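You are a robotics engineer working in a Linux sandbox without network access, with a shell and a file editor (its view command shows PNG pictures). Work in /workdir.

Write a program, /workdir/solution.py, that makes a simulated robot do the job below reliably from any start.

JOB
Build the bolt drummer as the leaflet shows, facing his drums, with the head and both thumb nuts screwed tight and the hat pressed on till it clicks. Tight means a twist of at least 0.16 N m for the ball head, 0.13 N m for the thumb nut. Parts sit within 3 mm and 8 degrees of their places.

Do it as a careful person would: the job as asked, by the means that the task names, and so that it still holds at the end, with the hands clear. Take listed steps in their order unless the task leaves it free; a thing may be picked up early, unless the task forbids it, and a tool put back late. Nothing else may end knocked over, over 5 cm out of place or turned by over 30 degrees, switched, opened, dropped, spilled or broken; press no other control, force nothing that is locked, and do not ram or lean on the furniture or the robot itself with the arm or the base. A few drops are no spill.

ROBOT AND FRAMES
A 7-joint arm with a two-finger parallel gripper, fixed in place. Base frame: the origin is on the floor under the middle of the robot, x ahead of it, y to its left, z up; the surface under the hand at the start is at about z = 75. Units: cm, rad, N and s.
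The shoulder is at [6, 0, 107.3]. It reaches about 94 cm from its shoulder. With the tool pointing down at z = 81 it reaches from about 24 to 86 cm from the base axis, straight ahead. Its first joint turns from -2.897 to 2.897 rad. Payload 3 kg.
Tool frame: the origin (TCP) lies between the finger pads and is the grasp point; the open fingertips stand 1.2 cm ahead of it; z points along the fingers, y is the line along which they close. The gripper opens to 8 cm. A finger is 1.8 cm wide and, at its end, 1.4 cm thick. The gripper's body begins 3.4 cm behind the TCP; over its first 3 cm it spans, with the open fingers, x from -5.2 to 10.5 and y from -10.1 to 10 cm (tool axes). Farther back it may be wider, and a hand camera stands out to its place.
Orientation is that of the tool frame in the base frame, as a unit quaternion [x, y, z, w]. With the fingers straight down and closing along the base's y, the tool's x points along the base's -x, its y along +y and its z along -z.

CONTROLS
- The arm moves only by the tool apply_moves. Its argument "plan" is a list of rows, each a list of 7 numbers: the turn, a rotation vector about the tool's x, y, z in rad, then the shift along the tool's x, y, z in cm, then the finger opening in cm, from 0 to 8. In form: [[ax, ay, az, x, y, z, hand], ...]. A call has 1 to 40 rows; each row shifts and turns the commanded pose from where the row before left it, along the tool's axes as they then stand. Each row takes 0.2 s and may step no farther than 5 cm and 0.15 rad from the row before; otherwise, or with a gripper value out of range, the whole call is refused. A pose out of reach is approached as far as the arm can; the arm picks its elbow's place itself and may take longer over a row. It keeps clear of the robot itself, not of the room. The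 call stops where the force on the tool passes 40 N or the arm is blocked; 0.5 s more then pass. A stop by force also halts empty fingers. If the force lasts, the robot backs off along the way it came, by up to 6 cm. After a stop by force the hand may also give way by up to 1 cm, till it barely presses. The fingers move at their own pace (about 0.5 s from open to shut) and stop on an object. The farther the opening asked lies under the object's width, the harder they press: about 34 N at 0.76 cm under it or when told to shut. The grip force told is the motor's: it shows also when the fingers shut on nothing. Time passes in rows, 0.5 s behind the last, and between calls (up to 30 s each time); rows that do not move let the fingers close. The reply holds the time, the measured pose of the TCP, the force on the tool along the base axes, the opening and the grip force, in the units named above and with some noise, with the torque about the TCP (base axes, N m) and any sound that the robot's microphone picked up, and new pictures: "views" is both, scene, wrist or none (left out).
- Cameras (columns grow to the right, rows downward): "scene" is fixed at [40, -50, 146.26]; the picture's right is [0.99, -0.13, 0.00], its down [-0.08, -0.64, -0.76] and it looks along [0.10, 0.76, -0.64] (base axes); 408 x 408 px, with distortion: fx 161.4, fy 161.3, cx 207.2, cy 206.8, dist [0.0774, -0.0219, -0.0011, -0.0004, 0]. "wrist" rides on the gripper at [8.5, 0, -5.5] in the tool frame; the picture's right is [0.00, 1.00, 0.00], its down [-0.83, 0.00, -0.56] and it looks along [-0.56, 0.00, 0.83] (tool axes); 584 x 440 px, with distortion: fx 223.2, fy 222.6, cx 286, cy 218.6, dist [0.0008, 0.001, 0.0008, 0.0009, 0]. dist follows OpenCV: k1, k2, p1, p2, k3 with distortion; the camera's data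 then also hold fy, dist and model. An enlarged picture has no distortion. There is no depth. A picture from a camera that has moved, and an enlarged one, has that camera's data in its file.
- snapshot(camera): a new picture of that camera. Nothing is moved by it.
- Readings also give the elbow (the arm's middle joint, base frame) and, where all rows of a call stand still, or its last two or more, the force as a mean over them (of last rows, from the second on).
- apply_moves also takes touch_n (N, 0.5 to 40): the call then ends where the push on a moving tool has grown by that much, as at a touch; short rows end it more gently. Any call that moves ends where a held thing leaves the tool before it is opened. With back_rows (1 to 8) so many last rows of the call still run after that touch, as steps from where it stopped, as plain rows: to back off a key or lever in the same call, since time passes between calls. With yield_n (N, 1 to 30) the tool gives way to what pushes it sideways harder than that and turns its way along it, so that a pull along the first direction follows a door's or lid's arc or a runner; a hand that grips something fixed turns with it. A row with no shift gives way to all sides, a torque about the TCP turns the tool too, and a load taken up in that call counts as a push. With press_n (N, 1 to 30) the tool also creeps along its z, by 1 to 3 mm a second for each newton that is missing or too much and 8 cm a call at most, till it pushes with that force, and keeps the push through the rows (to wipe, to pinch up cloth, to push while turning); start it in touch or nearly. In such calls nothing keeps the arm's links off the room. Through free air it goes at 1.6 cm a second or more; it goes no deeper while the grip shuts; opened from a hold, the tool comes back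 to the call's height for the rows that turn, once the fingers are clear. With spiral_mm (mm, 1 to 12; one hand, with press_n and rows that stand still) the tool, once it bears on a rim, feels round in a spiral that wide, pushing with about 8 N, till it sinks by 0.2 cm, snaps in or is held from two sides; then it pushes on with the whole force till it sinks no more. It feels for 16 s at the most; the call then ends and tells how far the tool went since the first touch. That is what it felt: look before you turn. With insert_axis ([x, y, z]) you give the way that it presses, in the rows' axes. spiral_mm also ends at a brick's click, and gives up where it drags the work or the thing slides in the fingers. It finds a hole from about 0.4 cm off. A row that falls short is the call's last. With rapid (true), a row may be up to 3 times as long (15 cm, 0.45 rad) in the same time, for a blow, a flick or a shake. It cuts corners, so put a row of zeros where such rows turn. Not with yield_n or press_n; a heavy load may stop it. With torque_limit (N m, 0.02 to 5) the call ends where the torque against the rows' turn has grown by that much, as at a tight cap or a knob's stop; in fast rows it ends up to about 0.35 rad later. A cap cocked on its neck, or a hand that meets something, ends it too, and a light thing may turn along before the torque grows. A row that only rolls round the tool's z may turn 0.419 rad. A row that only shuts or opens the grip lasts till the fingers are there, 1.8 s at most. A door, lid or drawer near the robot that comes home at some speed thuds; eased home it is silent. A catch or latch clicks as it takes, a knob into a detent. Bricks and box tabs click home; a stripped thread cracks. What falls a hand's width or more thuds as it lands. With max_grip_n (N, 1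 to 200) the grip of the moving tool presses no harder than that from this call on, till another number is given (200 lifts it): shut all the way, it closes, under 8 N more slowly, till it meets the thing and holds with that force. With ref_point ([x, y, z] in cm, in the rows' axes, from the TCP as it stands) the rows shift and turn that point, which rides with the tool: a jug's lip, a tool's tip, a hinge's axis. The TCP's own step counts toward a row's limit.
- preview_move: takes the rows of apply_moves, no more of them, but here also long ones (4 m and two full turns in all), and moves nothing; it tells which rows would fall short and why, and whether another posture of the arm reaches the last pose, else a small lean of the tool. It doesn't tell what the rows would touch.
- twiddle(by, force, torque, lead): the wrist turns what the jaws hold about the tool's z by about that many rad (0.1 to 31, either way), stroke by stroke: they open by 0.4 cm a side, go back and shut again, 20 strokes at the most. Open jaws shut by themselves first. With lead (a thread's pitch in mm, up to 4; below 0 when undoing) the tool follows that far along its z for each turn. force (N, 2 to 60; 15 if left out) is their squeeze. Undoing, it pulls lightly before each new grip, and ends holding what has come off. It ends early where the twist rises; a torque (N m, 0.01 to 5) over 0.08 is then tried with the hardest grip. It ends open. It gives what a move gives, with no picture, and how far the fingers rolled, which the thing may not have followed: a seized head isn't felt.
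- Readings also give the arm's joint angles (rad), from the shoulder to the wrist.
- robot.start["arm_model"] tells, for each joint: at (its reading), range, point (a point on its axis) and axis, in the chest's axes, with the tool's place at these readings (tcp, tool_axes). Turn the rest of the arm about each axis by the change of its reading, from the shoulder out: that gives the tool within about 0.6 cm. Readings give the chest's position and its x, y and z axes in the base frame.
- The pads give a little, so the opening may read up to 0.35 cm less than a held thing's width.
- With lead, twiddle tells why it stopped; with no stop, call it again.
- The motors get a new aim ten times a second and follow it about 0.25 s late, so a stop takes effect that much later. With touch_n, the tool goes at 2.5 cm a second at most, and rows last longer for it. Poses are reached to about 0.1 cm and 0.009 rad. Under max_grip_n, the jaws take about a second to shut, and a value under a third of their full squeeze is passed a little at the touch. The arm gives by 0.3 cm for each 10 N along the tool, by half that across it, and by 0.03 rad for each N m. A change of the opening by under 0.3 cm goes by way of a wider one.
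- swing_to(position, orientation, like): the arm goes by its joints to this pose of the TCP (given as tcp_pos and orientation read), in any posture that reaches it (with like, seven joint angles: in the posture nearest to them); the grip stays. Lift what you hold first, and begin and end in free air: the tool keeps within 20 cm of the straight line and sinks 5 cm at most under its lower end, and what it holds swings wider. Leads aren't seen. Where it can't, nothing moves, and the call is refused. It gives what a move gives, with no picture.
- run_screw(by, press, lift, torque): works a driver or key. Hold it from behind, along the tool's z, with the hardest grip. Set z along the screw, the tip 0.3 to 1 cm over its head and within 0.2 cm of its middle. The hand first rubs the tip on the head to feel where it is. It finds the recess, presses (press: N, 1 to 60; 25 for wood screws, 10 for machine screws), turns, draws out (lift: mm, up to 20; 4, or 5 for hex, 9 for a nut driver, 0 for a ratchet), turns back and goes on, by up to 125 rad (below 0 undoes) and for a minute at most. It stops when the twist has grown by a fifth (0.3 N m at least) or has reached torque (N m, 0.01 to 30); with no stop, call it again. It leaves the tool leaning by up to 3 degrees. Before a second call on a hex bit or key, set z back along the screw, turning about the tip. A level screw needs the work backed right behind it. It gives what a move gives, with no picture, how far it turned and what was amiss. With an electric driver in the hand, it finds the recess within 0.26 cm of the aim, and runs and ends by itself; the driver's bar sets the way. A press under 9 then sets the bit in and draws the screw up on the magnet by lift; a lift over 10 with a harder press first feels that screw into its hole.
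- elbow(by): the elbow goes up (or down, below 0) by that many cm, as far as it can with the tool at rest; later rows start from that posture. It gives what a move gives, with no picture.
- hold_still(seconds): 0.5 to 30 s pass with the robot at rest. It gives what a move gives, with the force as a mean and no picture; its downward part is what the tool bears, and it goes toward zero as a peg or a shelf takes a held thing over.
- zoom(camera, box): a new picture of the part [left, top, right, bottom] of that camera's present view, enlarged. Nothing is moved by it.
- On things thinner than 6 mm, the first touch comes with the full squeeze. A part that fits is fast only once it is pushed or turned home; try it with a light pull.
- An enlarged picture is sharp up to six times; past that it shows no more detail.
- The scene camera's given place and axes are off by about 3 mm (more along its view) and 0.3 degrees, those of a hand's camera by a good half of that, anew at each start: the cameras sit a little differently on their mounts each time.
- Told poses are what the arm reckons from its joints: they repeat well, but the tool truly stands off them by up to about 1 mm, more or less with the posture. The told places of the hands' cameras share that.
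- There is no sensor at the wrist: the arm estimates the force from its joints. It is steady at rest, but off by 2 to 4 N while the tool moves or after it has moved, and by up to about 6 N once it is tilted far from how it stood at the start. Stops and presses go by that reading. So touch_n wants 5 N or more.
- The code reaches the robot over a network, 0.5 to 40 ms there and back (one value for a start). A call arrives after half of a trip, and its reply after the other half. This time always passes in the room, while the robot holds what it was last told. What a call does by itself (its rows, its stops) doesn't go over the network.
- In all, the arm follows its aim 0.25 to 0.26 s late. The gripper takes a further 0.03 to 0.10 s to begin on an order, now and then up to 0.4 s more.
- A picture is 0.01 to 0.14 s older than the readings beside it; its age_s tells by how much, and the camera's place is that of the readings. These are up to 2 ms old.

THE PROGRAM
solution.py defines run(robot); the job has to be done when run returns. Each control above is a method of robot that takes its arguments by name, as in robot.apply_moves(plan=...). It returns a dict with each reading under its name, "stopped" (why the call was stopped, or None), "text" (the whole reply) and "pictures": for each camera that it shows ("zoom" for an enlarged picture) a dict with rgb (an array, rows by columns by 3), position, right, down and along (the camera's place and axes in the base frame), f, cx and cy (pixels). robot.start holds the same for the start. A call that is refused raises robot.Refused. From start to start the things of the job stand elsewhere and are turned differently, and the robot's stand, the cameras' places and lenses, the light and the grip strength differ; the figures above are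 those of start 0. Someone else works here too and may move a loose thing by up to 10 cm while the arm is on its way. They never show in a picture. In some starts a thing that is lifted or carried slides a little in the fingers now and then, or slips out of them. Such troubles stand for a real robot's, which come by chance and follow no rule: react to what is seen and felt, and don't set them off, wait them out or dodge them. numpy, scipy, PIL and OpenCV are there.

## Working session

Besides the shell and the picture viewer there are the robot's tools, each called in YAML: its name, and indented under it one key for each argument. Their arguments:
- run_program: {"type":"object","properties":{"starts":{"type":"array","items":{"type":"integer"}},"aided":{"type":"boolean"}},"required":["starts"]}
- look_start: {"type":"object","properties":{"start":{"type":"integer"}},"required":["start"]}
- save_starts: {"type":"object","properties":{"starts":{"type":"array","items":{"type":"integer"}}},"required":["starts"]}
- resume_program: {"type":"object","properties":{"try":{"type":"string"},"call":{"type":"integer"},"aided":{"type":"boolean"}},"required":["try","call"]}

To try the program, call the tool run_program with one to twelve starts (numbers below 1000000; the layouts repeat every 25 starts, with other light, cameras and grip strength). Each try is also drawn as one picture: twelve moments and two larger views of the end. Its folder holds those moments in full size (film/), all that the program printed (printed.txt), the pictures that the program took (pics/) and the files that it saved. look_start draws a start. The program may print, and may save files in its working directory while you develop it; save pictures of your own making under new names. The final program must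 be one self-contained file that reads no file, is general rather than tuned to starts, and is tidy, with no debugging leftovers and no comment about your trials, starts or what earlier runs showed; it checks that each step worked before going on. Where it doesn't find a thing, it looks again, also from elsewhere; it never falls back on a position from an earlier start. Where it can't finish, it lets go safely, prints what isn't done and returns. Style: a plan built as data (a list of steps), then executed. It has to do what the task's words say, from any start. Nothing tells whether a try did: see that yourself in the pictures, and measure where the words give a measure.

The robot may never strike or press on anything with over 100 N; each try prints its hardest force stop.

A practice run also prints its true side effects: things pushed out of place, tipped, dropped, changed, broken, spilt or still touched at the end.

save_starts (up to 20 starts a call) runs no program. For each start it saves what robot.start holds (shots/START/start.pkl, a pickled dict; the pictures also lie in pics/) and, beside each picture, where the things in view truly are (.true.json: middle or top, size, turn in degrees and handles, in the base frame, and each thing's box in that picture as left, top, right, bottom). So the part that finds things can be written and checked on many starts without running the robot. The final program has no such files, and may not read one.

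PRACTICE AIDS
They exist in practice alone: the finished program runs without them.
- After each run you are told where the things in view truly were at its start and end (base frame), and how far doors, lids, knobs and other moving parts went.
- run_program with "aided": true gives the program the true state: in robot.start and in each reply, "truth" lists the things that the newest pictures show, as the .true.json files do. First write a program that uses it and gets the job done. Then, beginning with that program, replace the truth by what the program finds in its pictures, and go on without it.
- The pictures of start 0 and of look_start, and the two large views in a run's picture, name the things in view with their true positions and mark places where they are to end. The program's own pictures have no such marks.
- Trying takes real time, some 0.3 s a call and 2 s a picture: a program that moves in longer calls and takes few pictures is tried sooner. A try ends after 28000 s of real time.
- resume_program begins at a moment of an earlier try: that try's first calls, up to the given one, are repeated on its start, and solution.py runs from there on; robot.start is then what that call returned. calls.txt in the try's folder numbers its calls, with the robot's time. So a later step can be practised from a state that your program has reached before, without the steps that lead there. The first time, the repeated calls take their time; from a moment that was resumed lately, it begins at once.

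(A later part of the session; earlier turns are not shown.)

run_program:
  starts: [0,2,3,4,5,8,9,13,16,18,19,22]
  aided: true

```text
start 0: the program ran to its end; ended at 1517 s after 930 calls; force stops 0; side effects: none; picture: runs/030_start0/film.png
truly, at the start (base frame, cm): long nut middle [36.5, 65.3, 76.5], turned 12.0 degrees; wide washer middle [52.7, 35.7, 76.9], turned -45.0 degrees; leg nut middle [26.8, 73.3, 75.9], turned -142.0 degrees; coil spring middle [59.7, 32.7, 77.1], turned 103.0 degrees; arm nut middle [53.9, 19.3, 77.3], turned -45.0 degrees; small cymbal middle [15.2, 60.5, 76.9], turned -45.0 degrees; felt washer middle [24.7, 39.6, 76.8], turned -45.0 degrees; small cymbal middle [61.5, 26.9, 76.9], turned -45.0 degrees; tall sleeve middle [21.6, 56.2, 78.9], turned -45.0 degrees; large cymbal middle [10.6, 53.0, 76.9], turned -45.0 degrees; brass sleeve middle [33.5, 35.2, 76.8], turned -61.0 degrees; brass sleeve middle [15.6, 49.2, 76.8], turned -109.0 degrees; copper drum middle [35.9, 11.3, 75.8], turned -153.0 degrees; six-sided drum middle [7.8, 60.7, 76.3], turned -6.0 degrees; ball bearing middle [24.5, 23.0, 75.6], turned 133.0 degrees; ball head middle [40.9, 60.3, 76.5], turned -173.0 degrees
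truly, at the end (base frame, cm): long nut middle [41.3, 45.5, 78.1], turned -104.0 degrees; wide washer middle [41.3, 45.4, 79.7], turned -30.0 degrees; leg nut middle [40.1, 44.4, 79.0], turned -46.0 degrees; coil spring middle [41.3, 45.5, 82.6], turned -138.0 degrees; arm nut middle [39.8, 43.9, 83.7], turned -45.0 degrees; steel sleeve middle [33.9, 49.7, 78.9], turned -44.0 degrees; small cymbal middle [33.9, 49.8, 81.3], turned -61.0 degrees; felt washer middle [32.8, 46.6, 77.0], turned -7.0 degrees; small cymbal middle [33.9, 49.7, 81.1], turned -121.0 degrees; tall sleeve middle [45.5, 38.2, 79.9], turned 86.0 degrees; large cymbal middle [45.5, 38.2, 83.1], turned -47.0 degrees; copper drum middle [34.2, 44.4, 79.9], turned -169.0 degrees; six-sided drum middle [40.2, 38.4, 79.9], turned 74.0 degrees; ball bearing middle [35.5, 39.8, 78.7], turned 135.0 degrees; ball head middle [41.3, 45.5, 86.7], turned -44.0 degrees; steel hat middle [41.3, 45.5, 88.3], turned 31.0 degrees
long nut: it is not where it was seen
The drummer is built.
real 3364 calls 930 clock 1516.9

start 2: the program ran to its end; ended at 688 s after 434 calls; force stops 0; side effects: none; picture: runs/030_start2/film.png
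truly, at the start (base frame, cm): long nut middle [40.4, 71.6, 77.1], turned -91.0 degrees; wide washer middle [66.8, 49.9, 76.9], turned -45.0 degrees; leg nut middle [32.1, 79.3, 76.5], turned 117.0 degrees; coil spring middle [74.3, 45.3, 77.1], turned 106.0 degrees; arm nut middle [66.8, 38.2, 77.6], turned 130.0 degrees; steel sleeve middle [61.2, 36.4, 77.9], turned -45.0 degrees; small cymbal middle [29.3, 74.6, 76.9], turned -45.0 degrees; felt washer middle [38.9, 53.7, 76.8], turned -45.0 degrees; small cymbal middle [75.7, 41.0, 76.9], turned -45.0 degrees; tall sleeve middle [35.7, 70.4, 78.9], turned -45.0 degrees; large cymbal middle [24.7, 67.2, 76.9], turned -45.0 degrees; brass sleeve middle [59.1, 26.9, 76.8], turned -129.0 degrees; copper drum middle [35.7, 41.4, 75.8], turned -101.0 degrees; six-sided drum middle [27.6, 58.5, 76.4], turned 4.0 degrees; ball bearing middle [53.1, 24.9, 77.0], turned -44.0 degrees; ball head middle [54.0, 72.0, 76.2], turned 124.0 degrees
truly, at the end (base frame, cm): long nut middle [55.3, 59.6, 78.1], turned -46.0 degrees; wide washer middle [55.3, 59.6, 79.8], turned -44.0 degrees; leg nut middle [54.3, 58.5, 79.0], turned -43.0 degrees; coil spring middle [55.4, 59.6, 82.6], turned 151.0 degrees; arm nut middle [58.9, 33.6, 76.1], turned 113.0 degrees; steel sleeve middle [48.0, 63.9, 78.9], turned 105.0 degrees; small cymbal middle [29.3, 74.6, 76.9], turned -45.0 degrees; felt washer middle [38.9, 53.7, 76.8], turned -45.0 degrees; small cymbal middle [48.1, 63.8, 81.1], turned 44.0 degrees; tall sleeve middle [59.6, 52.2, 79.9], turned -46.0 degrees; large cymbal middle [24.7, 67.2, 76.9], turned -45.0 degrees; copper drum middle [48.3, 58.4, 79.9], turned -101.0 degrees; six-sided drum middle [54.3, 52.5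, 79.9], turned -166.0 degrees; ball bearing middle [49.7, 53.9, 78.7], turned -45.0 degrees; ball head middle [54.0, 72.0, 76.2], turned 124.0 degrees; steel hat middle [54.1, 32.9, 76.2], turned 73.0 degrees
arm nut: it slipped from the fingers
arm nut: there is no way to take it
arm nut: there is no way to take it
arm nut: there is no way to take it
arm nut: there is no way to take it
arm nut: there is no way to take it
arm nut: there is no way to take it
Stopped: the arm nut could not be put on. Not done: arm nut, large cymbal, felt washer, ball head, small cymbal, hat, thumb nut, thumb nut.
real 1394 calls 434 clock 688.2

start 3: the program ran to its end; ended at 1530 s after 870 calls; force stops 0; side effects: none; picture: runs/030_start3/film.png
truly, at the start (base frame, cm): long nut middle [78.5, 18.1, 77.1], turned 40.0 degrees; wide washer middle [82.5, -12.0, 76.9], turned -90.0 degrees; leg nut middle [87.7, 30.2, 76.1], turned 54.0 degrees; coil spring middle [85.6, -8.1, 77.1], turned 27.0 degrees; arm nut middle [56.6, -14.1, 76.4], turned -43.0 degrees; steel sleeve middle [69.0, -17.5, 77.9], turned -90.0 degrees; small cymbal middle [73.5, 32.0, 76.9], turned -90.0 degrees; felt washer middle [65.5, 10.5, 76.8], turned -90.0 degrees; small cymbal middle [82.5, -24.5, 76.9], turned -90.0 degrees; tall sleeve middle [75.0, 24.5, 78.9], turned -90.0 degrees; large cymbal middle [65.0, 30.0, 76.9], turned -90.0 degrees; brass sleeve middle [78.9, 27.4, 76.8], turned -133.0 degrees; brass sleeve middle [59.7, 4.1, 76.8], turned 61.0 degrees; copper drum middle [65.7, -2.6, 76.4], turned 105.0 degrees; six-sided drum middle [57.3, 9.0, 76.2], turned -129.0 degrees; ball bearing middle [58.7, -21.1, 77.6], turned 178.0 degrees
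truly, at the end (base frame, cm): long nut middle [81.1, 3.0, 78.1], turned 40.0 degrees; wide washer middle [81.2, 3.0, 79.7], turned -59.0 degrees; leg nut middle [79.7, 3.0, 79.0], turned -88.0 degrees; coil spring middle [81.2, 3.0, 82.6], turned 26.0 degrees; arm nut middle [78.9, 3.0, 83.7], turned -89.0 degrees; steel sleeve middle [79.0, 11.2, 78.9], turned -45.0 degrees; small cymbal middle [79.0, 11.2, 81.3], turned 45.0 degrees; felt washer middle [75.8, 12.1, 77.0], turned 22.0 degrees; tall sleeve middle [79.0, -5.1, 79.9], turned -77.0 degrees; large cymbal middle [79.1, -5.1, 83.1], turned 72.0 degrees; copper drum middle [75.3, 7.2, 79.9], turned -45.0 degrees; six-sided drum middle [75.4, -1.2, 79.9], turned -90.0 degrees; ball bearing middle [73.1, 3.0, 78.7], turned -90.0 degrees; ball head middle [81.2, 3.0, 86.7], turned 4.0 degrees; steel hat middle [81.2, 3.0, 88.3], turned 16.0 degrees; thumb nut middle [79.0, 11.2, 82.8], turned -81.0 degrees
thumb nut: it is not where it was seen
thumb nut: it is not yet tight
The drummer is built.
real 3604 calls 870 clock 1529.8

start 4: the program ran to its end; ended at 1206 s after 752 calls; force stops 1, the hardest at 40 N; side effects: none; picture: runs/030_start4/film.png
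truly, at the start (base frame, cm): long nut middle [27.1, 67.2, 77.1], turned -51.0 degrees; wide washer middle [59.7, 35.7, 76.9], turned -45.0 degrees; leg nut middle [44.7, 60.8, 75.9], turned -125.0 degrees; coil spring middle [66.9, 22.9, 77.1], turned 167.0 degrees; arm nut middle [60.7, 17.8, 77.6], turned -127.0 degrees; steel sleeve middle [54.1, 22.3, 77.9], turned -45.0 degrees; small cymbal middle [22.2, 60.5, 76.9], turned -45.0 degrees; felt washer middle [31.8, 39.6, 76.8], turned -45.0 degrees; small cymbal middle [68.6, 26.9, 76.9], turned -45.0 degrees; tall sleeve middle [28.6, 56.2, 78.9], turned -45.0 degrees; large cymbal middle [17.7, 53.0, 76.9], turned -45.0 degrees; brass sleeve middle [22.8, 41.2, 76.8], turned 12.0 degrees; brass sleeve middle [38.8, 19.3, 75.6], turned 135.0 degrees; copper drum middle [28.3, 42.9, 76.4], turned 93.0 degrees; six-sided drum middle [38.0, 23.9, 76.4], turned 144.0 degrees; ball bearing middle [46.6, 10.5, 75.6], turned -88.0 degrees
truly, at the end (base frame, cm): long nut middle [48.3, 45.4, 78.1], turned -45.0 degrees; wide washer middle [48.4, 45.4, 79.7], turned 135.0 degrees; leg nut middle [47.2, 44.4, 79.0], turned -44.0 degrees; coil spring middle [48.4, 45.4, 82.6], turned 169.0 degrees; arm nut middle [46.8, 43.8, 83.7], turned -44.0 degrees; steel sleeve middle [41.0, 49.7, 78.9], turned -44.0 degrees; small cymbal middle [40.9, 49.8, 82.1], turned 120.0 degrees; small cymbal middle [40.9, 49.8, 81.1], turned 0.0 degrees; tall sleeve middle [52.6, 38.1, 79.9], turned -180.0 degrees; large cymbal middle [52.6, 38.1, 83.1], turned -45.0 degrees; brass sleeve middle [41.2, 44.3, 77.8], turned -25.0 degrees; copper drum middle [41.2, 44.3, 79.9], turned 77.0 degrees; six-sided drum middle [47.2,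 38.4, 79.9], turned 134.0 degrees; ball bearing middle [42.6, 39.7, 78.7], turned 135.0 degrees; ball head middle [48.3, 45.5, 86.7], turned -155.0 degrees; steel hat middle [48.3, 45.5, 88.3], turned -153.0 degrees
arm nut: it slipped from the fingers
hat: it is not where it was seen
thumb nut: it is not on its post
thumb nut: there is no way to take it
thumb nut: there is no way to take it
thumb nut: there is no way to take it
thumb nut: there is no way to take it
thumb nut: there is no way to take it
thumb nut: there is no way to take it
Stopped: the thumb nut could not be put on. Not done: thumb nut, thumb nut.
real 2439 calls 752 clock 1205.6

start 5: the program ran to its end; ended at 1816 s after 1130 calls; force stops 1, the hardest at 40 N; side effects: none; picture: runs/030_start5/film.png
truly, at the start (base frame, cm): long nut middle [19.6, 64.9, 75.8], turned -4.0 degrees; wide washer middle [47.0, 57.5, 76.9], turned 0.0 degrees; leg nut middle [10.2, 56.7, 76.5], turned -152.0 degrees; coil spring middle [58.0, 53.5, 77.1], turned 76.0 degrees; arm nut middle [55.9, 31.6, 77.4], turned 98.0 degrees; steel sleeve middle [52.5, 44.0, 77.9], turned 0.0 degrees; small cymbal middle [3.0, 48.5, 76.9], turned 0.0 degrees; felt washer middle [24.5, 40.5, 76.8], turned 0.0 degrees; small cymbal middle [59.5, 57.5, 76.9], turned 0.0 degrees; tall sleeve middle [10.5, 50.0, 78.9], turned 0.0 degrees; large cymbal middle [5.0, 40.0, 76.9], turned 0.0 degrees; brass sleeve middle [12.8, 31.5, 75.6], turned 0.0 degrees; brass sleeve middle [19.8, 53.0, 76.8], turned -176.0 degrees; copper drum middle [18.5, 31.3, 75.8], turned 63.0 degrees; six-sided drum middle [16.2, 47.8, 76.4], turned -63.0 degrees; ball bearing middle [42.5, 33.7, 77.6], turned 167.0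 degrees
truly, at the end (base frame, cm): long nut middle [31.6, 56.5, 78.1], turned 127.0 degrees; wide washer middle [31.7, 56.5, 79.7], turned 60.0 degrees; leg nut middle [31.6, 55.0, 79.0], turned 0.0 degrees; coil spring middle [31.6, 56.5, 82.6], turned 99.0 degrees; arm nut middle [31.7, 54.2, 83.7], turned 2.0 degrees; steel sleeve middle [23.6, 54.0, 78.9], turned -134.0 degrees; small cymbal middle [23.5, 54.0, 82.0], turned -46.0 degrees; small cymbal middle [23.5, 54.0, 81.1], turned -179.0 degrees; tall sleeve middle [39.8, 54.6, 79.9], turned 2.0 degrees; large cymbal middle [39.8, 54.6, 83.1], turned 16.0 degrees; brass sleeve middle [27.7, 50.6, 77.8], turned -161.0 degrees; copper drum middle [27.7, 50.6, 79.9], turned 140.0 degrees; six-sided drum middle [36.1, 50.9, 79.9], turned -11.0 degrees; ball bearing middle [31.9, 48.5, 78.7], turned -178.0 degrees; ball head middle [31.6, 56.5, 86.7], turned -152.0 degrees; steel hat middle [31.6, 56.5, 88.3], turned 3.0 degrees
thumb nut: stopped in row 12: the held thing left the tool; the commanded pose is now the measured one
thumb nut: stopped in row 24: the force on the tool passed its limit at 40 N (the readings are from after the stop); the commanded pose is now the measured one
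thumb nut: the fingers met something on their way down
thumb nut: there is no way to take it
thumb nut: there is no way to take it
thumb nut: there is no way to take it
thumb nut: it is not where it was seen
thumb nut: it is not where it was seen
thumb nut: there is no way to take it
Stopped: the thumb nut could not be put on. Not done: thumb nut.
real 3813 calls 1130 clock 1816.0

start 8: the program ran to its end; ended at 914 s after 659 calls; force stops 0; side effects: none; picture: runs/030_start8/film.png
truly, at the start (base frame, cm): long nut middle [27.6, 60.5, 77.1], turned 60.0 degrees; wide washer middle [59.7, 28.7, 76.9], turned -45.0 degrees; leg nut middle [39.3, 57.0, 76.0], turned 27.0 degrees; coil spring middle [63.3, 18.3, 77.1], turned 16.0 degrees; arm nut middle [61.0, 12.2, 77.3], turned -45.0 degrees; steel sleeve middle [54.1, 15.2, 77.9], turned -45.0 degrees; small cymbal middle [22.3, 53.4, 76.9], turned -45.0 degrees; felt washer middle [31.8, 32.5, 76.8], turned -45.0 degrees; small cymbal middle [68.6, 19.8, 76.9], turned -45.0 degrees; tall sleeve middle [28.6, 49.2, 78.9], turned -45.0 degrees; large cymbal middle [17.7, 46.0, 76.9], turned -45.0 degrees; brass sleeve middle [17.6, 33.4, 75.6], turned -46.0 degrees; brass sleeve middle [56.9, 23.3, 76.8], turned 135.0 degrees; copper drum middle [43.7, 5.2, 75.8], turned 176.0 degrees; six-sided drum middle [14.3, 36.0, 75.8], turned -16.0 degrees; ball bearing middle [31.9, 24.8, 77.6], turned -178.0 degrees
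truly, at the end (base frame, cm): long nut middle [27.6, 60.5, 77.1], turned 60.0 degrees; wide washer middle [59.7, 28.7, 76.9], turned -45.0 degrees; leg nut middle [39.3, 57.0, 76.0], turned 27.0 degrees; coil spring middle [63.3, 18.3, 77.1], turned 16.0 degrees; arm nut middle [61.0, 12.2, 77.3], turned -45.0 degrees; steel sleeve middle [54.1, 15.2, 77.9], turned -45.0 degrees; small cymbal middle [22.3, 53.4, 76.9], turned -45.0 degrees; felt washer middle [31.8, 32.5, 76.8], turned -45.0 degrees; small cymbal middle [68.6, 19.8, 76.9], turned -45.0 degrees; tall sleeve middle [28.6, 49.2, 78.9], turned -45.0 degrees; large cymbal middle [17.7, 46.0, 76.9], turned -45.0 degrees; brass sleeve middle [17.6, 33.4, 75.6], turned -46.0 degrees; brass sleeve middle [41.2, 37.2, 77.8], turned -179.0 degrees; copper drum middle [43.7, 5.2, 75.8], turned 176.0 degrees; six-sided drum middle [14.3, 36.0, 75.8], turned -16.0 degrees; ball bearing middle [31.9, 24.8, 77.6], turned -178.0 degrees
brass sleeve: it is not where it was seen
brass sleeve: that is a felt washer
brass sleeve: that is a arm nut
brass sleeve: it is not where it was seen
brass sleeve: it is not where it was seen
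brass sleeve: it is not where it was seen
brass sleeve: it is not where it was seen
Stopped: the brass sleeve could not be put on. Not done: brass sleeve, long nut, ball bearing, wide washer, six-sided drum, copper drum, leg nut, tall sleeve, steel sleeve, coil spring, small cymbal, arm nut, large cymbal, felt washer, ball head, small cymbal, hat, thumb nut, thumb nut.
real 1584 calls 659 clock 913.9

start 9: the program ran to its end; ended at 691 s after 439 calls; force stops 0; side effects: none; picture: runs/030_start9/film.png
truly, at the start (base frame, cm): long nut middle [81.4, 21.6, 77.1], turned -55.0 degrees; wide washer middle [77.5, -7.0, 76.9], turned -90.0 degrees; leg nut middle [80.9, 35.5, 76.3], turned 29.0 degrees; coil spring middle [74.5, -13.5, 77.1], turned 38.0 degrees; arm nut middle [52.1, -20.6, 77.0], turned 117.0 degrees; steel sleeve middle [64.0, -12.5, 77.9], turned -90.0 degrees; small cymbal middle [68.5, 37.0, 76.9], turned -90.0 degrees; felt washer middle [60.5, 15.5, 76.8], turned -90.0 degrees; small cymbal middle [77.5, -19.5, 76.9], turned -90.0 degrees; tall sleeve middle [70.0, 29.5, 78.9], turned -90.0 degrees; large cymbal middle [60.0, 35.0, 76.9], turned -90.0 degrees; brass sleeve middle [59.4, 10.5, 76.8], turned 36.0 degrees; brass sleeve middle [64.4, -19.5, 76.8], turned 13.0 degrees; copper drum middle [60.5, 3.7, 76.4], turned 118.0 degrees; six-sided drum middle [49.6, 6.2, 75.8], turned 179.0 degrees; ball bearing middle [48.7, -9.8, 77.0], turned -131.0 degrees
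truly, at the end (base frame, cm): long nut middle [76.3, 7.4, 78.1], turned 28.0 degrees; wide washer middle [76.2, 7.4, 79.8], turned 73.0 degrees; leg nut middle [74.8, 7.5, 79.0], turned -92.0 degrees; coil spring middle [76.2, 7.4, 82.6], turned 51.0 degrees; arm nut middle [53.3, -31.8, 75.5], turned -165.0 degrees; steel sleeve middle [74.3, 15.7, 78.9], turned -47.0 degrees; small cymbal middle [68.5, 37.0, 76.9], turned -90.0 degrees; felt washer middle [60.5, 15.5, 76.8], turned -90.0 degrees; small cymbal middle [74.3, 15.6, 81.1], turned -75.0 degrees; tall sleeve middle [73.8, -0.8, 79.9], turned 154.0 degrees; large cymbal middle [60.0, 35.0, 76.9], turned -90.0 degrees; copper drum middle [70.5, 11.8, 79.9], turned 116.0 degrees; six-sided drum middle [70.3, 3.4, 79.9], turned 148.0 degrees; ball bearing middle [68.2, 7.7, 78.7], turned -92.0 degrees; ball head middle [74.8, 23.0, 77.1], turned -63.0 degrees; steel hat middle [54.0, -1.6, 76.2], turned -25.0 degrees
arm nut: it slipped from the fingers
arm nut: there is no way to take it
arm nut: there is no way to take it
arm nut: there is no way to take it
arm nut: there is no way to take it
arm nut: there is no way to take it
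arm nut: there is no way to take it
Stopped: the arm nut could not be put on. Not done: arm nut, large cymbal, felt washer, ball head, small cymbal, hat, thumb nut, thumb nut.
real 1399 calls 439 clock 690.8

start 13: the program ran to its end; ended at 1517 s after 882 calls; force stops 0; side effects: none; picture: runs/030_start13/film.png
truly, at the start (base frame, cm): long nut middle [48.7, 57.2, 75.8], turned -40.0 degrees; wide washer middle [59.8, 35.7, 76.9], turned -45.0 degrees; leg nut middle [28.5, 64.0, 76.5], turned 160.0 degrees; coil spring middle [61.8, 29.4, 77.1], turned -146.0 degrees; arm nut middle [61.0, 19.3, 77.3], turned -45.0 degrees; steel sleeve middle [54.1, 22.3, 77.9], turned -45.0 degrees; small cymbal middle [22.3, 60.5, 76.9], turned -45.0 degrees; felt washer middle [31.8, 39.6, 76.8], turned -45.0 degrees; small cymbal middle [68.6, 26.9, 76.9], turned -45.0 degrees; tall sleeve middle [28.6, 56.2, 78.9], turned -45.0 degrees; large cymbal middle [17.7, 53.0, 76.9], turned -45.0 degrees; brass sleeve middle [12.5, 56.8, 76.8], turned -24.0 degrees; brass sleeve middle [63.2, 24.6, 76.8], turned -92.0 degrees; copper drum middle [24.8, 43.3, 76.4], turned 38.0 degrees; six-sided drum middle [33.7, 22.6, 75.8], turned -174.0 degrees; ball bearing middle [56.5, 26.0, 77.6], turned 131.0 degrees
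truly, at the end (base frame, cm): long nut middle [48.3, 45.6, 78.1], turned -107.0 degrees; wide washer middle [48.2, 45.6, 79.7], turned 120.0 degrees; leg nut middle [47.2, 44.5, 79.0], turned -44.0 degrees; coil spring middle [48.3, 45.6, 82.6], turned -148.0 degrees; arm nut middle [46.7, 44.0, 83.7], turned -44.0 degrees; steel sleeve middle [41.0, 49.8, 78.9], turned -18.0 degrees; small cymbal middle [40.9, 49.8, 82.0], turned -18.0 degrees; small cymbal middle [41.0, 49.8, 81.1], turned -1.0 degrees; tall sleeve middle [52.5, 38.2, 79.9], turned 178.0 degrees; large cymbal middle [52.5, 38.2, 83.1], turned -47.0 degrees; brass sleeve middle [41.3, 44.4, 77.8], turned -25.0 degrees; copper drum middle [41.3, 44.5, 79.9], turned 38.0 degrees; six-sided drum middle [47.2, 38.5, 79.9], turned -165.0 degrees; ball bearing middle [42.6, 39.8, 78.7], turned 135.0 degrees; ball head middle [48.3, 45.6, 86.7], turned -112.0 degrees; steel hat middle [48.3, 45.6, 88.3], turned -127.0 degrees
ball bearing: stopped in row 3: the held thing left the tool; the commanded pose is now the measured one
steel sleeve: stopped in row 5: the held thing left the tool; the commanded pose is now the measured one
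The drummer is built.
real 3661 calls 882 clock 1517.1

start 16: the program ran to its end; ended at 1827 s after 1178 calls; force stops 0; side effects: none; picture: runs/030_start16/film.png
truly, at the start (base frame, cm): long nut middle [41.6, 74.7, 76.5], turned 138.0 degrees; wide washer middle [52.7, 49.9, 76.9], turned -45.0 degrees; leg nut middle [30.3, 80.7, 76.1], turned 135.0 degrees; coil spring middle [56.6, 43.3, 77.1], turned 160.0 degrees; arm nut middle [44.9, 22.6, 77.1], turned -3.0 degrees; steel sleeve middle [47.0, 36.4, 77.9], turned -45.0 degrees; small cymbal middle [15.2, 74.6, 76.9], turned -45.0 degrees; felt washer middle [24.7, 53.7, 76.8], turned -45.0 degrees; small cymbal middle [61.5, 41.0, 76.9], turned -45.0 degrees; tall sleeve middle [21.6, 70.4, 78.9], turned -45.0 degrees; large cymbal middle [10.6, 67.2, 76.9], turned -45.0 degrees; brass sleeve middle [17.0, 61.7, 76.8], turned 33.0 degrees; brass sleeve middle [37.7, 27.2, 75.6], turned 134.0 degrees; copper drum middle [15.6, 51.7, 76.3], turned 133.0 degrees; six-sided drum middle [24.9, 47.2, 76.4], turned 179.0 degrees; ball bearing middle [30.3, 49.6, 77.6], turned -157.0 degrees
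truly, at the end (base frame, cm): long nut middle [41.6, 59.5, 78.1], turned 133.0 degrees; wide washer middle [41.6, 59.6, 79.7], turned -48.0 degrees; leg nut middle [40.4, 58.6, 79.0], turned -48.0 degrees; coil spring middle [41.6, 59.6, 82.6], turned 157.0 degrees; arm nut middle [39.9, 58.1, 83.7], turned -49.0 degrees; steel sleeve middle [34.3, 63.9, 78.9], turned -46.0 degrees; small cymbal middle [34.3, 63.9, 82.0], turned 26.0 degrees; small cymbal middle [34.3, 63.9, 81.1], turned -32.0 degrees; tall sleeve middle [45.7, 52.2, 79.9], turned 177.0 degrees; large cymbal middle [45.7, 52.2, 83.1], turned 176.0 degrees; brass sleeve middle [34.6, 58.5, 77.8], turned 94.0 degrees; copper drum middle [34.5, 58.5, 79.9], turned -167.0 degrees; six-sided drum middle [40.4, 52.5, 79.9], turned 135.0 degrees; ball bearing middle [35.8, 53.9, 78.7], turned 134.0 degrees; ball head middle [41.6, 59.6, 86.7], turned -33.0 degrees; steel hat middle [41.6, 59.6, 88.3], turned 145.0 degrees
ball head: it is not yet tight
ball head: it is not yet tight
thumb nut: it is not yet tight
thumb nut: it is not yet tight
thumb nut: it is not yet tight
thumb nut: it is not yet tight
thumb nut: it is not yet tight
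The drummer is built.
real 4631 calls 1178 clock 1826.6

start 18: the program ran to its end; ended at 1599 s after 934 calls; force stops 0; side effects: none; picture: runs/030_start18/film.png
truly, at the start (base frame, cm): long nut middle [84.7, 41.9, 75.8], turned 91.0 degrees; leg nut middle [80.9, 34.5, 76.2], turned -108.0 degrees; coil spring middle [75.0, -6.9, 77.1], turned -177.0 degrees; arm nut middle [66.7, -14.5, 77.3], turned -90.0 degrees; steel sleeve middle [64.0, -7.5, 77.9], turned -90.0 degrees; small cymbal middle [68.5, 42.0, 76.9], turned -90.0 degrees; felt washer middle [60.5, 20.5, 76.8], turned -90.0 degrees; small cymbal middle [77.5, -14.5, 76.9], turned -90.0 degrees; tall sleeve middle [70.0, 34.5, 78.9], turned -90.0 degrees; large cymbal middle [60.0, 40.0, 76.9], turned -90.0 degrees; brass sleeve middle [64.9, 27.3, 76.8], turned -69.0 degrees; brass sleeve middle [63.8, 17.6, 76.8], turned 13.0 degrees; copper drum middle [48.4, -5.9, 75.8], turned 107.0 degrees; six-sided drum middle [51.4, 22.8, 75.8], turned 159.0 degrees; ball bearing middle [50.0, -11.7, 77.0], turned 78.0 degrees; ball head middle [72.6, 30.9, 77.1], turned 91.0 degrees
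truly, at the end (base frame, cm): long nut middle [76.3, 12.8, 78.1], turned -33.0 degrees; wide washer middle [76.3, 12.8, 79.7], turned -91.0 degrees; leg nut middle [74.7, 12.9, 79.0], turned -92.0 degrees; coil spring middle [76.3, 12.8, 82.6], turned -179.0 degrees; arm nut middle [74.1, 12.8, 83.7], turned -91.0 degrees; steel sleeve middle [74.2, 21.0, 78.9], turned -80.0 degrees; small cymbal middle [74.2, 21.0, 81.1], turned -46.0 degrees; felt washer middle [71.2, 19.2, 77.0], turned -64.0 degrees; small cymbal middle [74.2, 21.0, 81.3], turned -76.0 degrees; tall sleeve middle [74.0, 4.7, 79.9], turned 134.0 degrees; large cymbal middle [75.2, 0.5, 75.8], turned -162.0 degrees; brass sleeve middle [70.5, 17.1, 77.8], turned -137.0 degrees; copper drum middle [70.6, 17.1, 79.9], turned 122.0 degrees; six-sided drum middle [70.5, 8.7, 79.9], turned 148.0 degrees; ball bearing middle [68.3, 12.9, 78.7], turned 89.0 degrees; ball head middle [76.3, 12.8, 86.7], turned 42.0 degrees
ball head: it is not where it was seen
The drummer is built.
real 3520 calls 934 clock 1598.8

start 19: the program ran to its end; ended at 1637 s after 982 calls; force stops 0; side effects: none; picture: runs/030_start19/film.png
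truly, at the start (base frame, cm): long nut middle [76.6, 7.6, 76.5], turned -117.0 degrees; wide washer middle [67.5, -17.0, 76.9], turned -90.0 degrees; leg nut middle [66.0, 26.0, 76.8], turned 7.0 degrees; coil spring middle [69.9, -25.6, 77.1], turned 139.0 degrees; arm nut middle [51.1, -29.7, 76.7], turned 38.0 degrees; steel sleeve middle [54.0, -22.5, 77.9], turned -90.0 degrees; small cymbal middle [58.5, 27.0, 76.9], turned -90.0 degrees; felt washer middle [50.5, 5.5, 76.8], turned -90.0 degrees; small cymbal middle [67.5, -29.5, 76.9], turned -90.0 degrees; tall sleeve middle [60.0, 19.5, 78.9], turned -90.0 degrees; large cymbal middle [50.0, 25.0, 76.9], turned -90.0 degrees; brass sleeve middle [43.1, 3.9, 76.8], turned -152.0 degrees; brass sleeve middle [39.2, -19.4, 76.2], turned 7.0 degrees; copper drum middle [53.0, 10.6, 76.4], turned 157.0 degrees; six-sided drum middle [56.4, 33.2, 76.1], turned -123.0 degrees; ball bearing middle [40.2, -12.1, 77.0], turned 57.0 degrees
truly, at the end (base frame, cm): long nut middle [66.3, -2.2, 78.1], turned -150.0 degrees; wide washer middle [66.3, -2.1, 79.7], turned 73.0 degrees; leg nut middle [64.8, -2.2, 79.0], turned -90.0 degrees; coil spring middle [66.4, -2.2, 82.6], turned 139.0 degrees; arm nut middle [64.1, -2.1, 83.7], turned -92.0 degrees; steel sleeve middle [64.1, 6.0, 78.9], turned -90.0 degrees; small cymbal middle [64.1, 6.0, 82.0], turned -92.0 degrees; small cymbal middle [64.2, 6.0, 81.1], turned 178.0 degrees; tall sleeve middle [64.0, -10.3, 79.9], turned 89.0 degrees; large cymbal middle [64.0, -10.3, 83.1], turned -91.0 degrees; copper drum middle [60.5, 2.0, 79.9], turned 157.0 degrees; six-sided drum middle [60.5, -6.4, 79.9], turned -91.0 degrees; ball bearing middle [58.3,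 -2.1, 78.7], turned 90.0 degrees; ball head middle [66.3, -2.2, 86.7], turned -40.0 degrees; steel hat middle [66.3, -2.2, 88.3], turned -78.0 degrees; thumb nut middle [64.2, 6.0, 82.8], turned -70.0 degrees
long nut: it is not where it was seen
ball head: it is not yet tight
The drummer is built.
real 3857 calls 982 clock 1637.0

start 22: the program ran to its end; ended at 1463 s after 874 calls; force stops 0; side effects: none; picture: runs/030_start22/film.png
truly, at the start (base frame, cm): long nut middle [52.0, 64.0, 76.5], turned -126.0 degrees; wide washer middle [66.8, 35.7, 76.9], turned -45.0 degrees; leg nut middle [38.0, 65.1, 76.5], turned -10.0 degrees; coil spring middle [71.4, 31.1, 77.1], turned -45.0 degrees; arm nut middle [65.3, 15.3, 77.6], turned -66.0 degrees; steel sleeve middle [61.2, 22.3, 77.9], turned -45.0 degrees; small cymbal middle [29.3, 60.5, 76.9], turned -45.0 degrees; felt washer middle [38.9, 39.6, 76.8], turned -45.0 degrees; small cymbal middle [75.7, 26.9, 76.9], turned -45.0 degrees; tall sleeve middle [35.7, 56.2, 78.9], turned -45.0 degrees; large cymbal middle [24.7, 53.0, 76.9], turned -45.0 degrees; brass sleeve middle [39.0, 57.6, 76.8], turned -153.0 degrees; brass sleeve middle [30.8, 35.6, 76.2], turned 7.0 degrees; copper drum middle [35.1, 31.9, 76.2], turned -26.0 degrees; six-sided drum middle [33.7, 51.8, 76.4], turned 23.0 degrees; ball bearing middle [44.4, 19.5, 77.0], turned -8.0 degrees
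truly, at the end (base frame, cm): long nut middle [55.5, 45.5, 78.1], turned 134.0 degrees; wide washer middle [55.6, 45.5, 79.7], turned -2.0 degrees; leg nut middle [54.4, 44.4, 79.0], turned -46.0 degrees; coil spring middle [55.5, 45.4, 82.6], turned -49.0 degrees; arm nut middle [53.9, 43.9, 83.7], turned -46.0 degrees; steel sleeve middle [48.2, 49.8, 78.9], turned -34.0 degrees; small cymbal middle [48.3, 49.8, 81.1], turned 118.0 degrees; small cymbal middle [48.3, 49.8, 82.0], turned -36.0 degrees; tall sleeve middle [59.6, 38.1, 79.9], turned -32.0 degrees; large cymbal middle [59.7, 38.1, 83.1], turned -48.0 degrees; brass sleeve middle [48.5, 44.4, 77.8], turned -49.0 degrees; copper drum middle [48.4, 44.5, 79.9], turned 49.0 degrees; six-sided drum middle [54.3, 38.4, 79.9], turned -47.0 degrees; ball bearing middle [49.7, 39.8, 78.7], turned -46.0 degrees; ball head middle [55.5, 45.5, 86.7], turned 83.0 degrees; steel hat middle [55.5, 45.5, 88.3], turned -48.0 degrees
arm nut: stopped in row 3: the held thing left the tool; the commanded pose is now the measured one
arm nut: the fingers did not close on it
The drummer is built.
real 3402 calls 874 clock 1462.4
```

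```bash
cd /workdir; pkill -f "sleep 120"; kill $(ps -eo pid,cmd | grep -E 'while true' | awk '{print $1}') 2>/dev/null; sed -n '7,12p;61,66p' /tmp/pslog; for s in 0 3 4 5 13 16 18 19 22; do echo "== $s"; grep -E 'TWISTS|grip force|sector' runs/030_start$s/log.txt | sed 's/   # //' | tr '\n' ' ' | sed 's/sector/\nsector/g; s/TWISTS//g; s/, / /g'; echo; done
```

```text
19:49:49
  PID %CPU     TIME CMD
1.05 0.47 0.54 3/163 6236
20:07:50
  PID %CPU     TIME CMD
0.74 1.50 2.03 2/186 6335
== 0

sector 2.95  True [2 -11 8 2 -1 -11 -1 -1 5 4 8 4 0 -2 2 6 1 -1 -6 13 4 18 17 8 15 -7 13 25 16 22] grip force 33.9 
sector 1.15  free [0 0 -1 1 3 0]  seated [10 -1 12 22 16 12 1 2 3 21]  True [9 -3 9 17 9 10 2 3 7 17 16] grip force 33.9 
sector 2.25  free [-1 -3 -2 -2 -5 1]  seated [11 10 3 1 14 15 17 2 8 -3]  True [13 9 -1 1 9 23 15] grip force 34.1 
== 3

sector 2.95  True [-2 -19 -10 -4 5 8 -6 -20 1 0 -6 -2 -12 -4 1 -3 8 2 -1 24 -10 3 22] grip force 34.9 
sector 1.25  free [-2 14 3 4 6 -11]  seated [17 3 -1 -2 33 22 16 8 -12 5]  True [18 11 4 -2 22] grip force 35.0 
sector 2.25  free [4 1 -14 -1 3 4]  seated [0 24 16 11 12 -13 24 14 23 27]  False [-2 8 18 7 5 0 8 8 5 27 7 -3] grip force 35.0 
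sector 2.25  True [-6 4 12 24 8 8 1 5 9 24 14] grip force 35.0 
== 4

sector 2.95  True [4 3 -5 -5 -3 -5 -3 -2 -1 -3 3 -1 -5 -1 2 1 0 4 18 -1 16 19] grip force 39.8 
== 5

sector 2.95  True [0 1 -1 -6 1 -6 -5 -5 2 0 -1 -1 -3 -7 1 -1 -7 1 -13 21 -2 8 5 26] grip force 35.1 
sector 1.75  free [-4 2 7 -6 2 3]  seated [17 12 6 5 24 22 12 12 -2 17]  True [12 5 5 16 19] grip force 35.1 
== 13

sector 2.95  True [5 2 1 -7 5 -1 5 0 -1 -2 -4 -2 4 2 3 -4 7 0 23 4 19] grip force 34.2 
sector 1.25  free [2 0 1 0 -1 3]  seated [11 19 17 14 12 -2 9 20 12 6]  True [10 17 17] grip force 34.2 
sector 2.3  free [0 -4 -2 -3 -2 0]  seated [7 12 17 15 10 13 1 13 10 14]  True [1 12 11 19 6 7 6 13 21] grip force 34.2 
== 16

sector 2.95  False [-7 -5 -4 7 -3 -13 1 -5 -5 0 0 -3 -4 -5 -3 -4 -6 6 1 13 -11 4 -2 -11 -1 12 1 0 -3 23] grip force 24.2 
sector 2.95  False [-10 -3 -5 11 -4 -9 1 1 2 -7 4 9 -8 5 5 -6 -6 4 13 4 7 -4 5 -2 11 25 -6 7 2 7] grip force 24.3 
sector 2.95  True [6 8 -1 15 12 2 3 -6 3 -17 2 7 -6 9 4 32 4 6 16 7 18] grip force 24.3 
sector 1.05  free [3 0 1 -5 0 3]  seated [11 16 7 -6 3 22 7 9 5 -6]  False [6 2 4 -1 13 13 10 13 0 -2 14 9] grip force 24.3 
sector 1.05  True [7 13 7 -3 9 4 14 6 3 -4 6 21] grip force 24.3 
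sector 2.25  free [-9 2 1 -2 -7 0]  seated [12 1 -4 -1 6 12 12 1 -2 -1]  False [13 4 3 -1 13 8 5 5 -1 2 19 3] grip force 24.3 
sector 2.25  False [9 7 8 -3 2 11 4 3 -2 5 9 17] grip force 24.3 
sector 2.25  False [4 5 0 1 5 11 9 5 7 0 7 14] grip force 24.3 
sector 2.25  False [4 9 0 1 -5 12 12 7 -5 -4 3 6] grip force 24.3 
sector 2.25  True [15 11 -3 12 -6 18] grip force 24.3 
== 18

sector 2.95  True [1 3 4 6 -10 -6 5 -1 -5 1 -2 2 -3 -1 4 -8 5 -3 8 29 3 2 2 18] grip force 37.8 
sector 1.1  free [4 3 0 2 -3 3]  seated [23 14 5 6 15 23 13 7 4 14]  True [17 9 0 5 21] grip force 37.8 
sector 2.25  free [3 3 2 4 2 3]  seated [1 -1 4 7 4 1 8 9 7 16]  True [16 0 -1 13 21] grip force 37.8 
== 19

sector 2.95  False [-4 -11 2 -1 -1 0 0 2 -2 -3 8 -3 -3 -3 5 -3 7 4 5 6 16 7 -11 25 16 -1 15 16 0 -1] grip force 31.2 
sector 2.95  True [10 -2 21 -3 2 27] grip force 31.2 
sector 1.3  free [6 6 5 -5 11 -2]  seated [-3 11 20 20 17 2 4 8 28 18]  True [6 17 21] grip force 31.2 
sector 2.25  free [-3 -3 -6 -2 -4 -2]  seated [18 23 11 4 5 16 25 13 -3 7]  True [16 23] grip force 31.2 
== 22

sector 2.95  True [-2 2 -1 -10 -28 9 5 -10 -19 16 -5 2 9 8 10 -10 11 1 -3 5 18 13 -10 20] grip force 43.3 
sector 1.35  free [0 -2 -7 -2 10 -2]  seated [19 23 18 11 9 20 18 13 39 7]  True [28 12 0 8 -9 31] grip force 43.3 
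sector 2.25  free [-3 -2 -3 7 10 -13]  seated [25 28 13 26 22 36 17 19 30 15]  True [6 -12 16 17] grip force 43.3 
```

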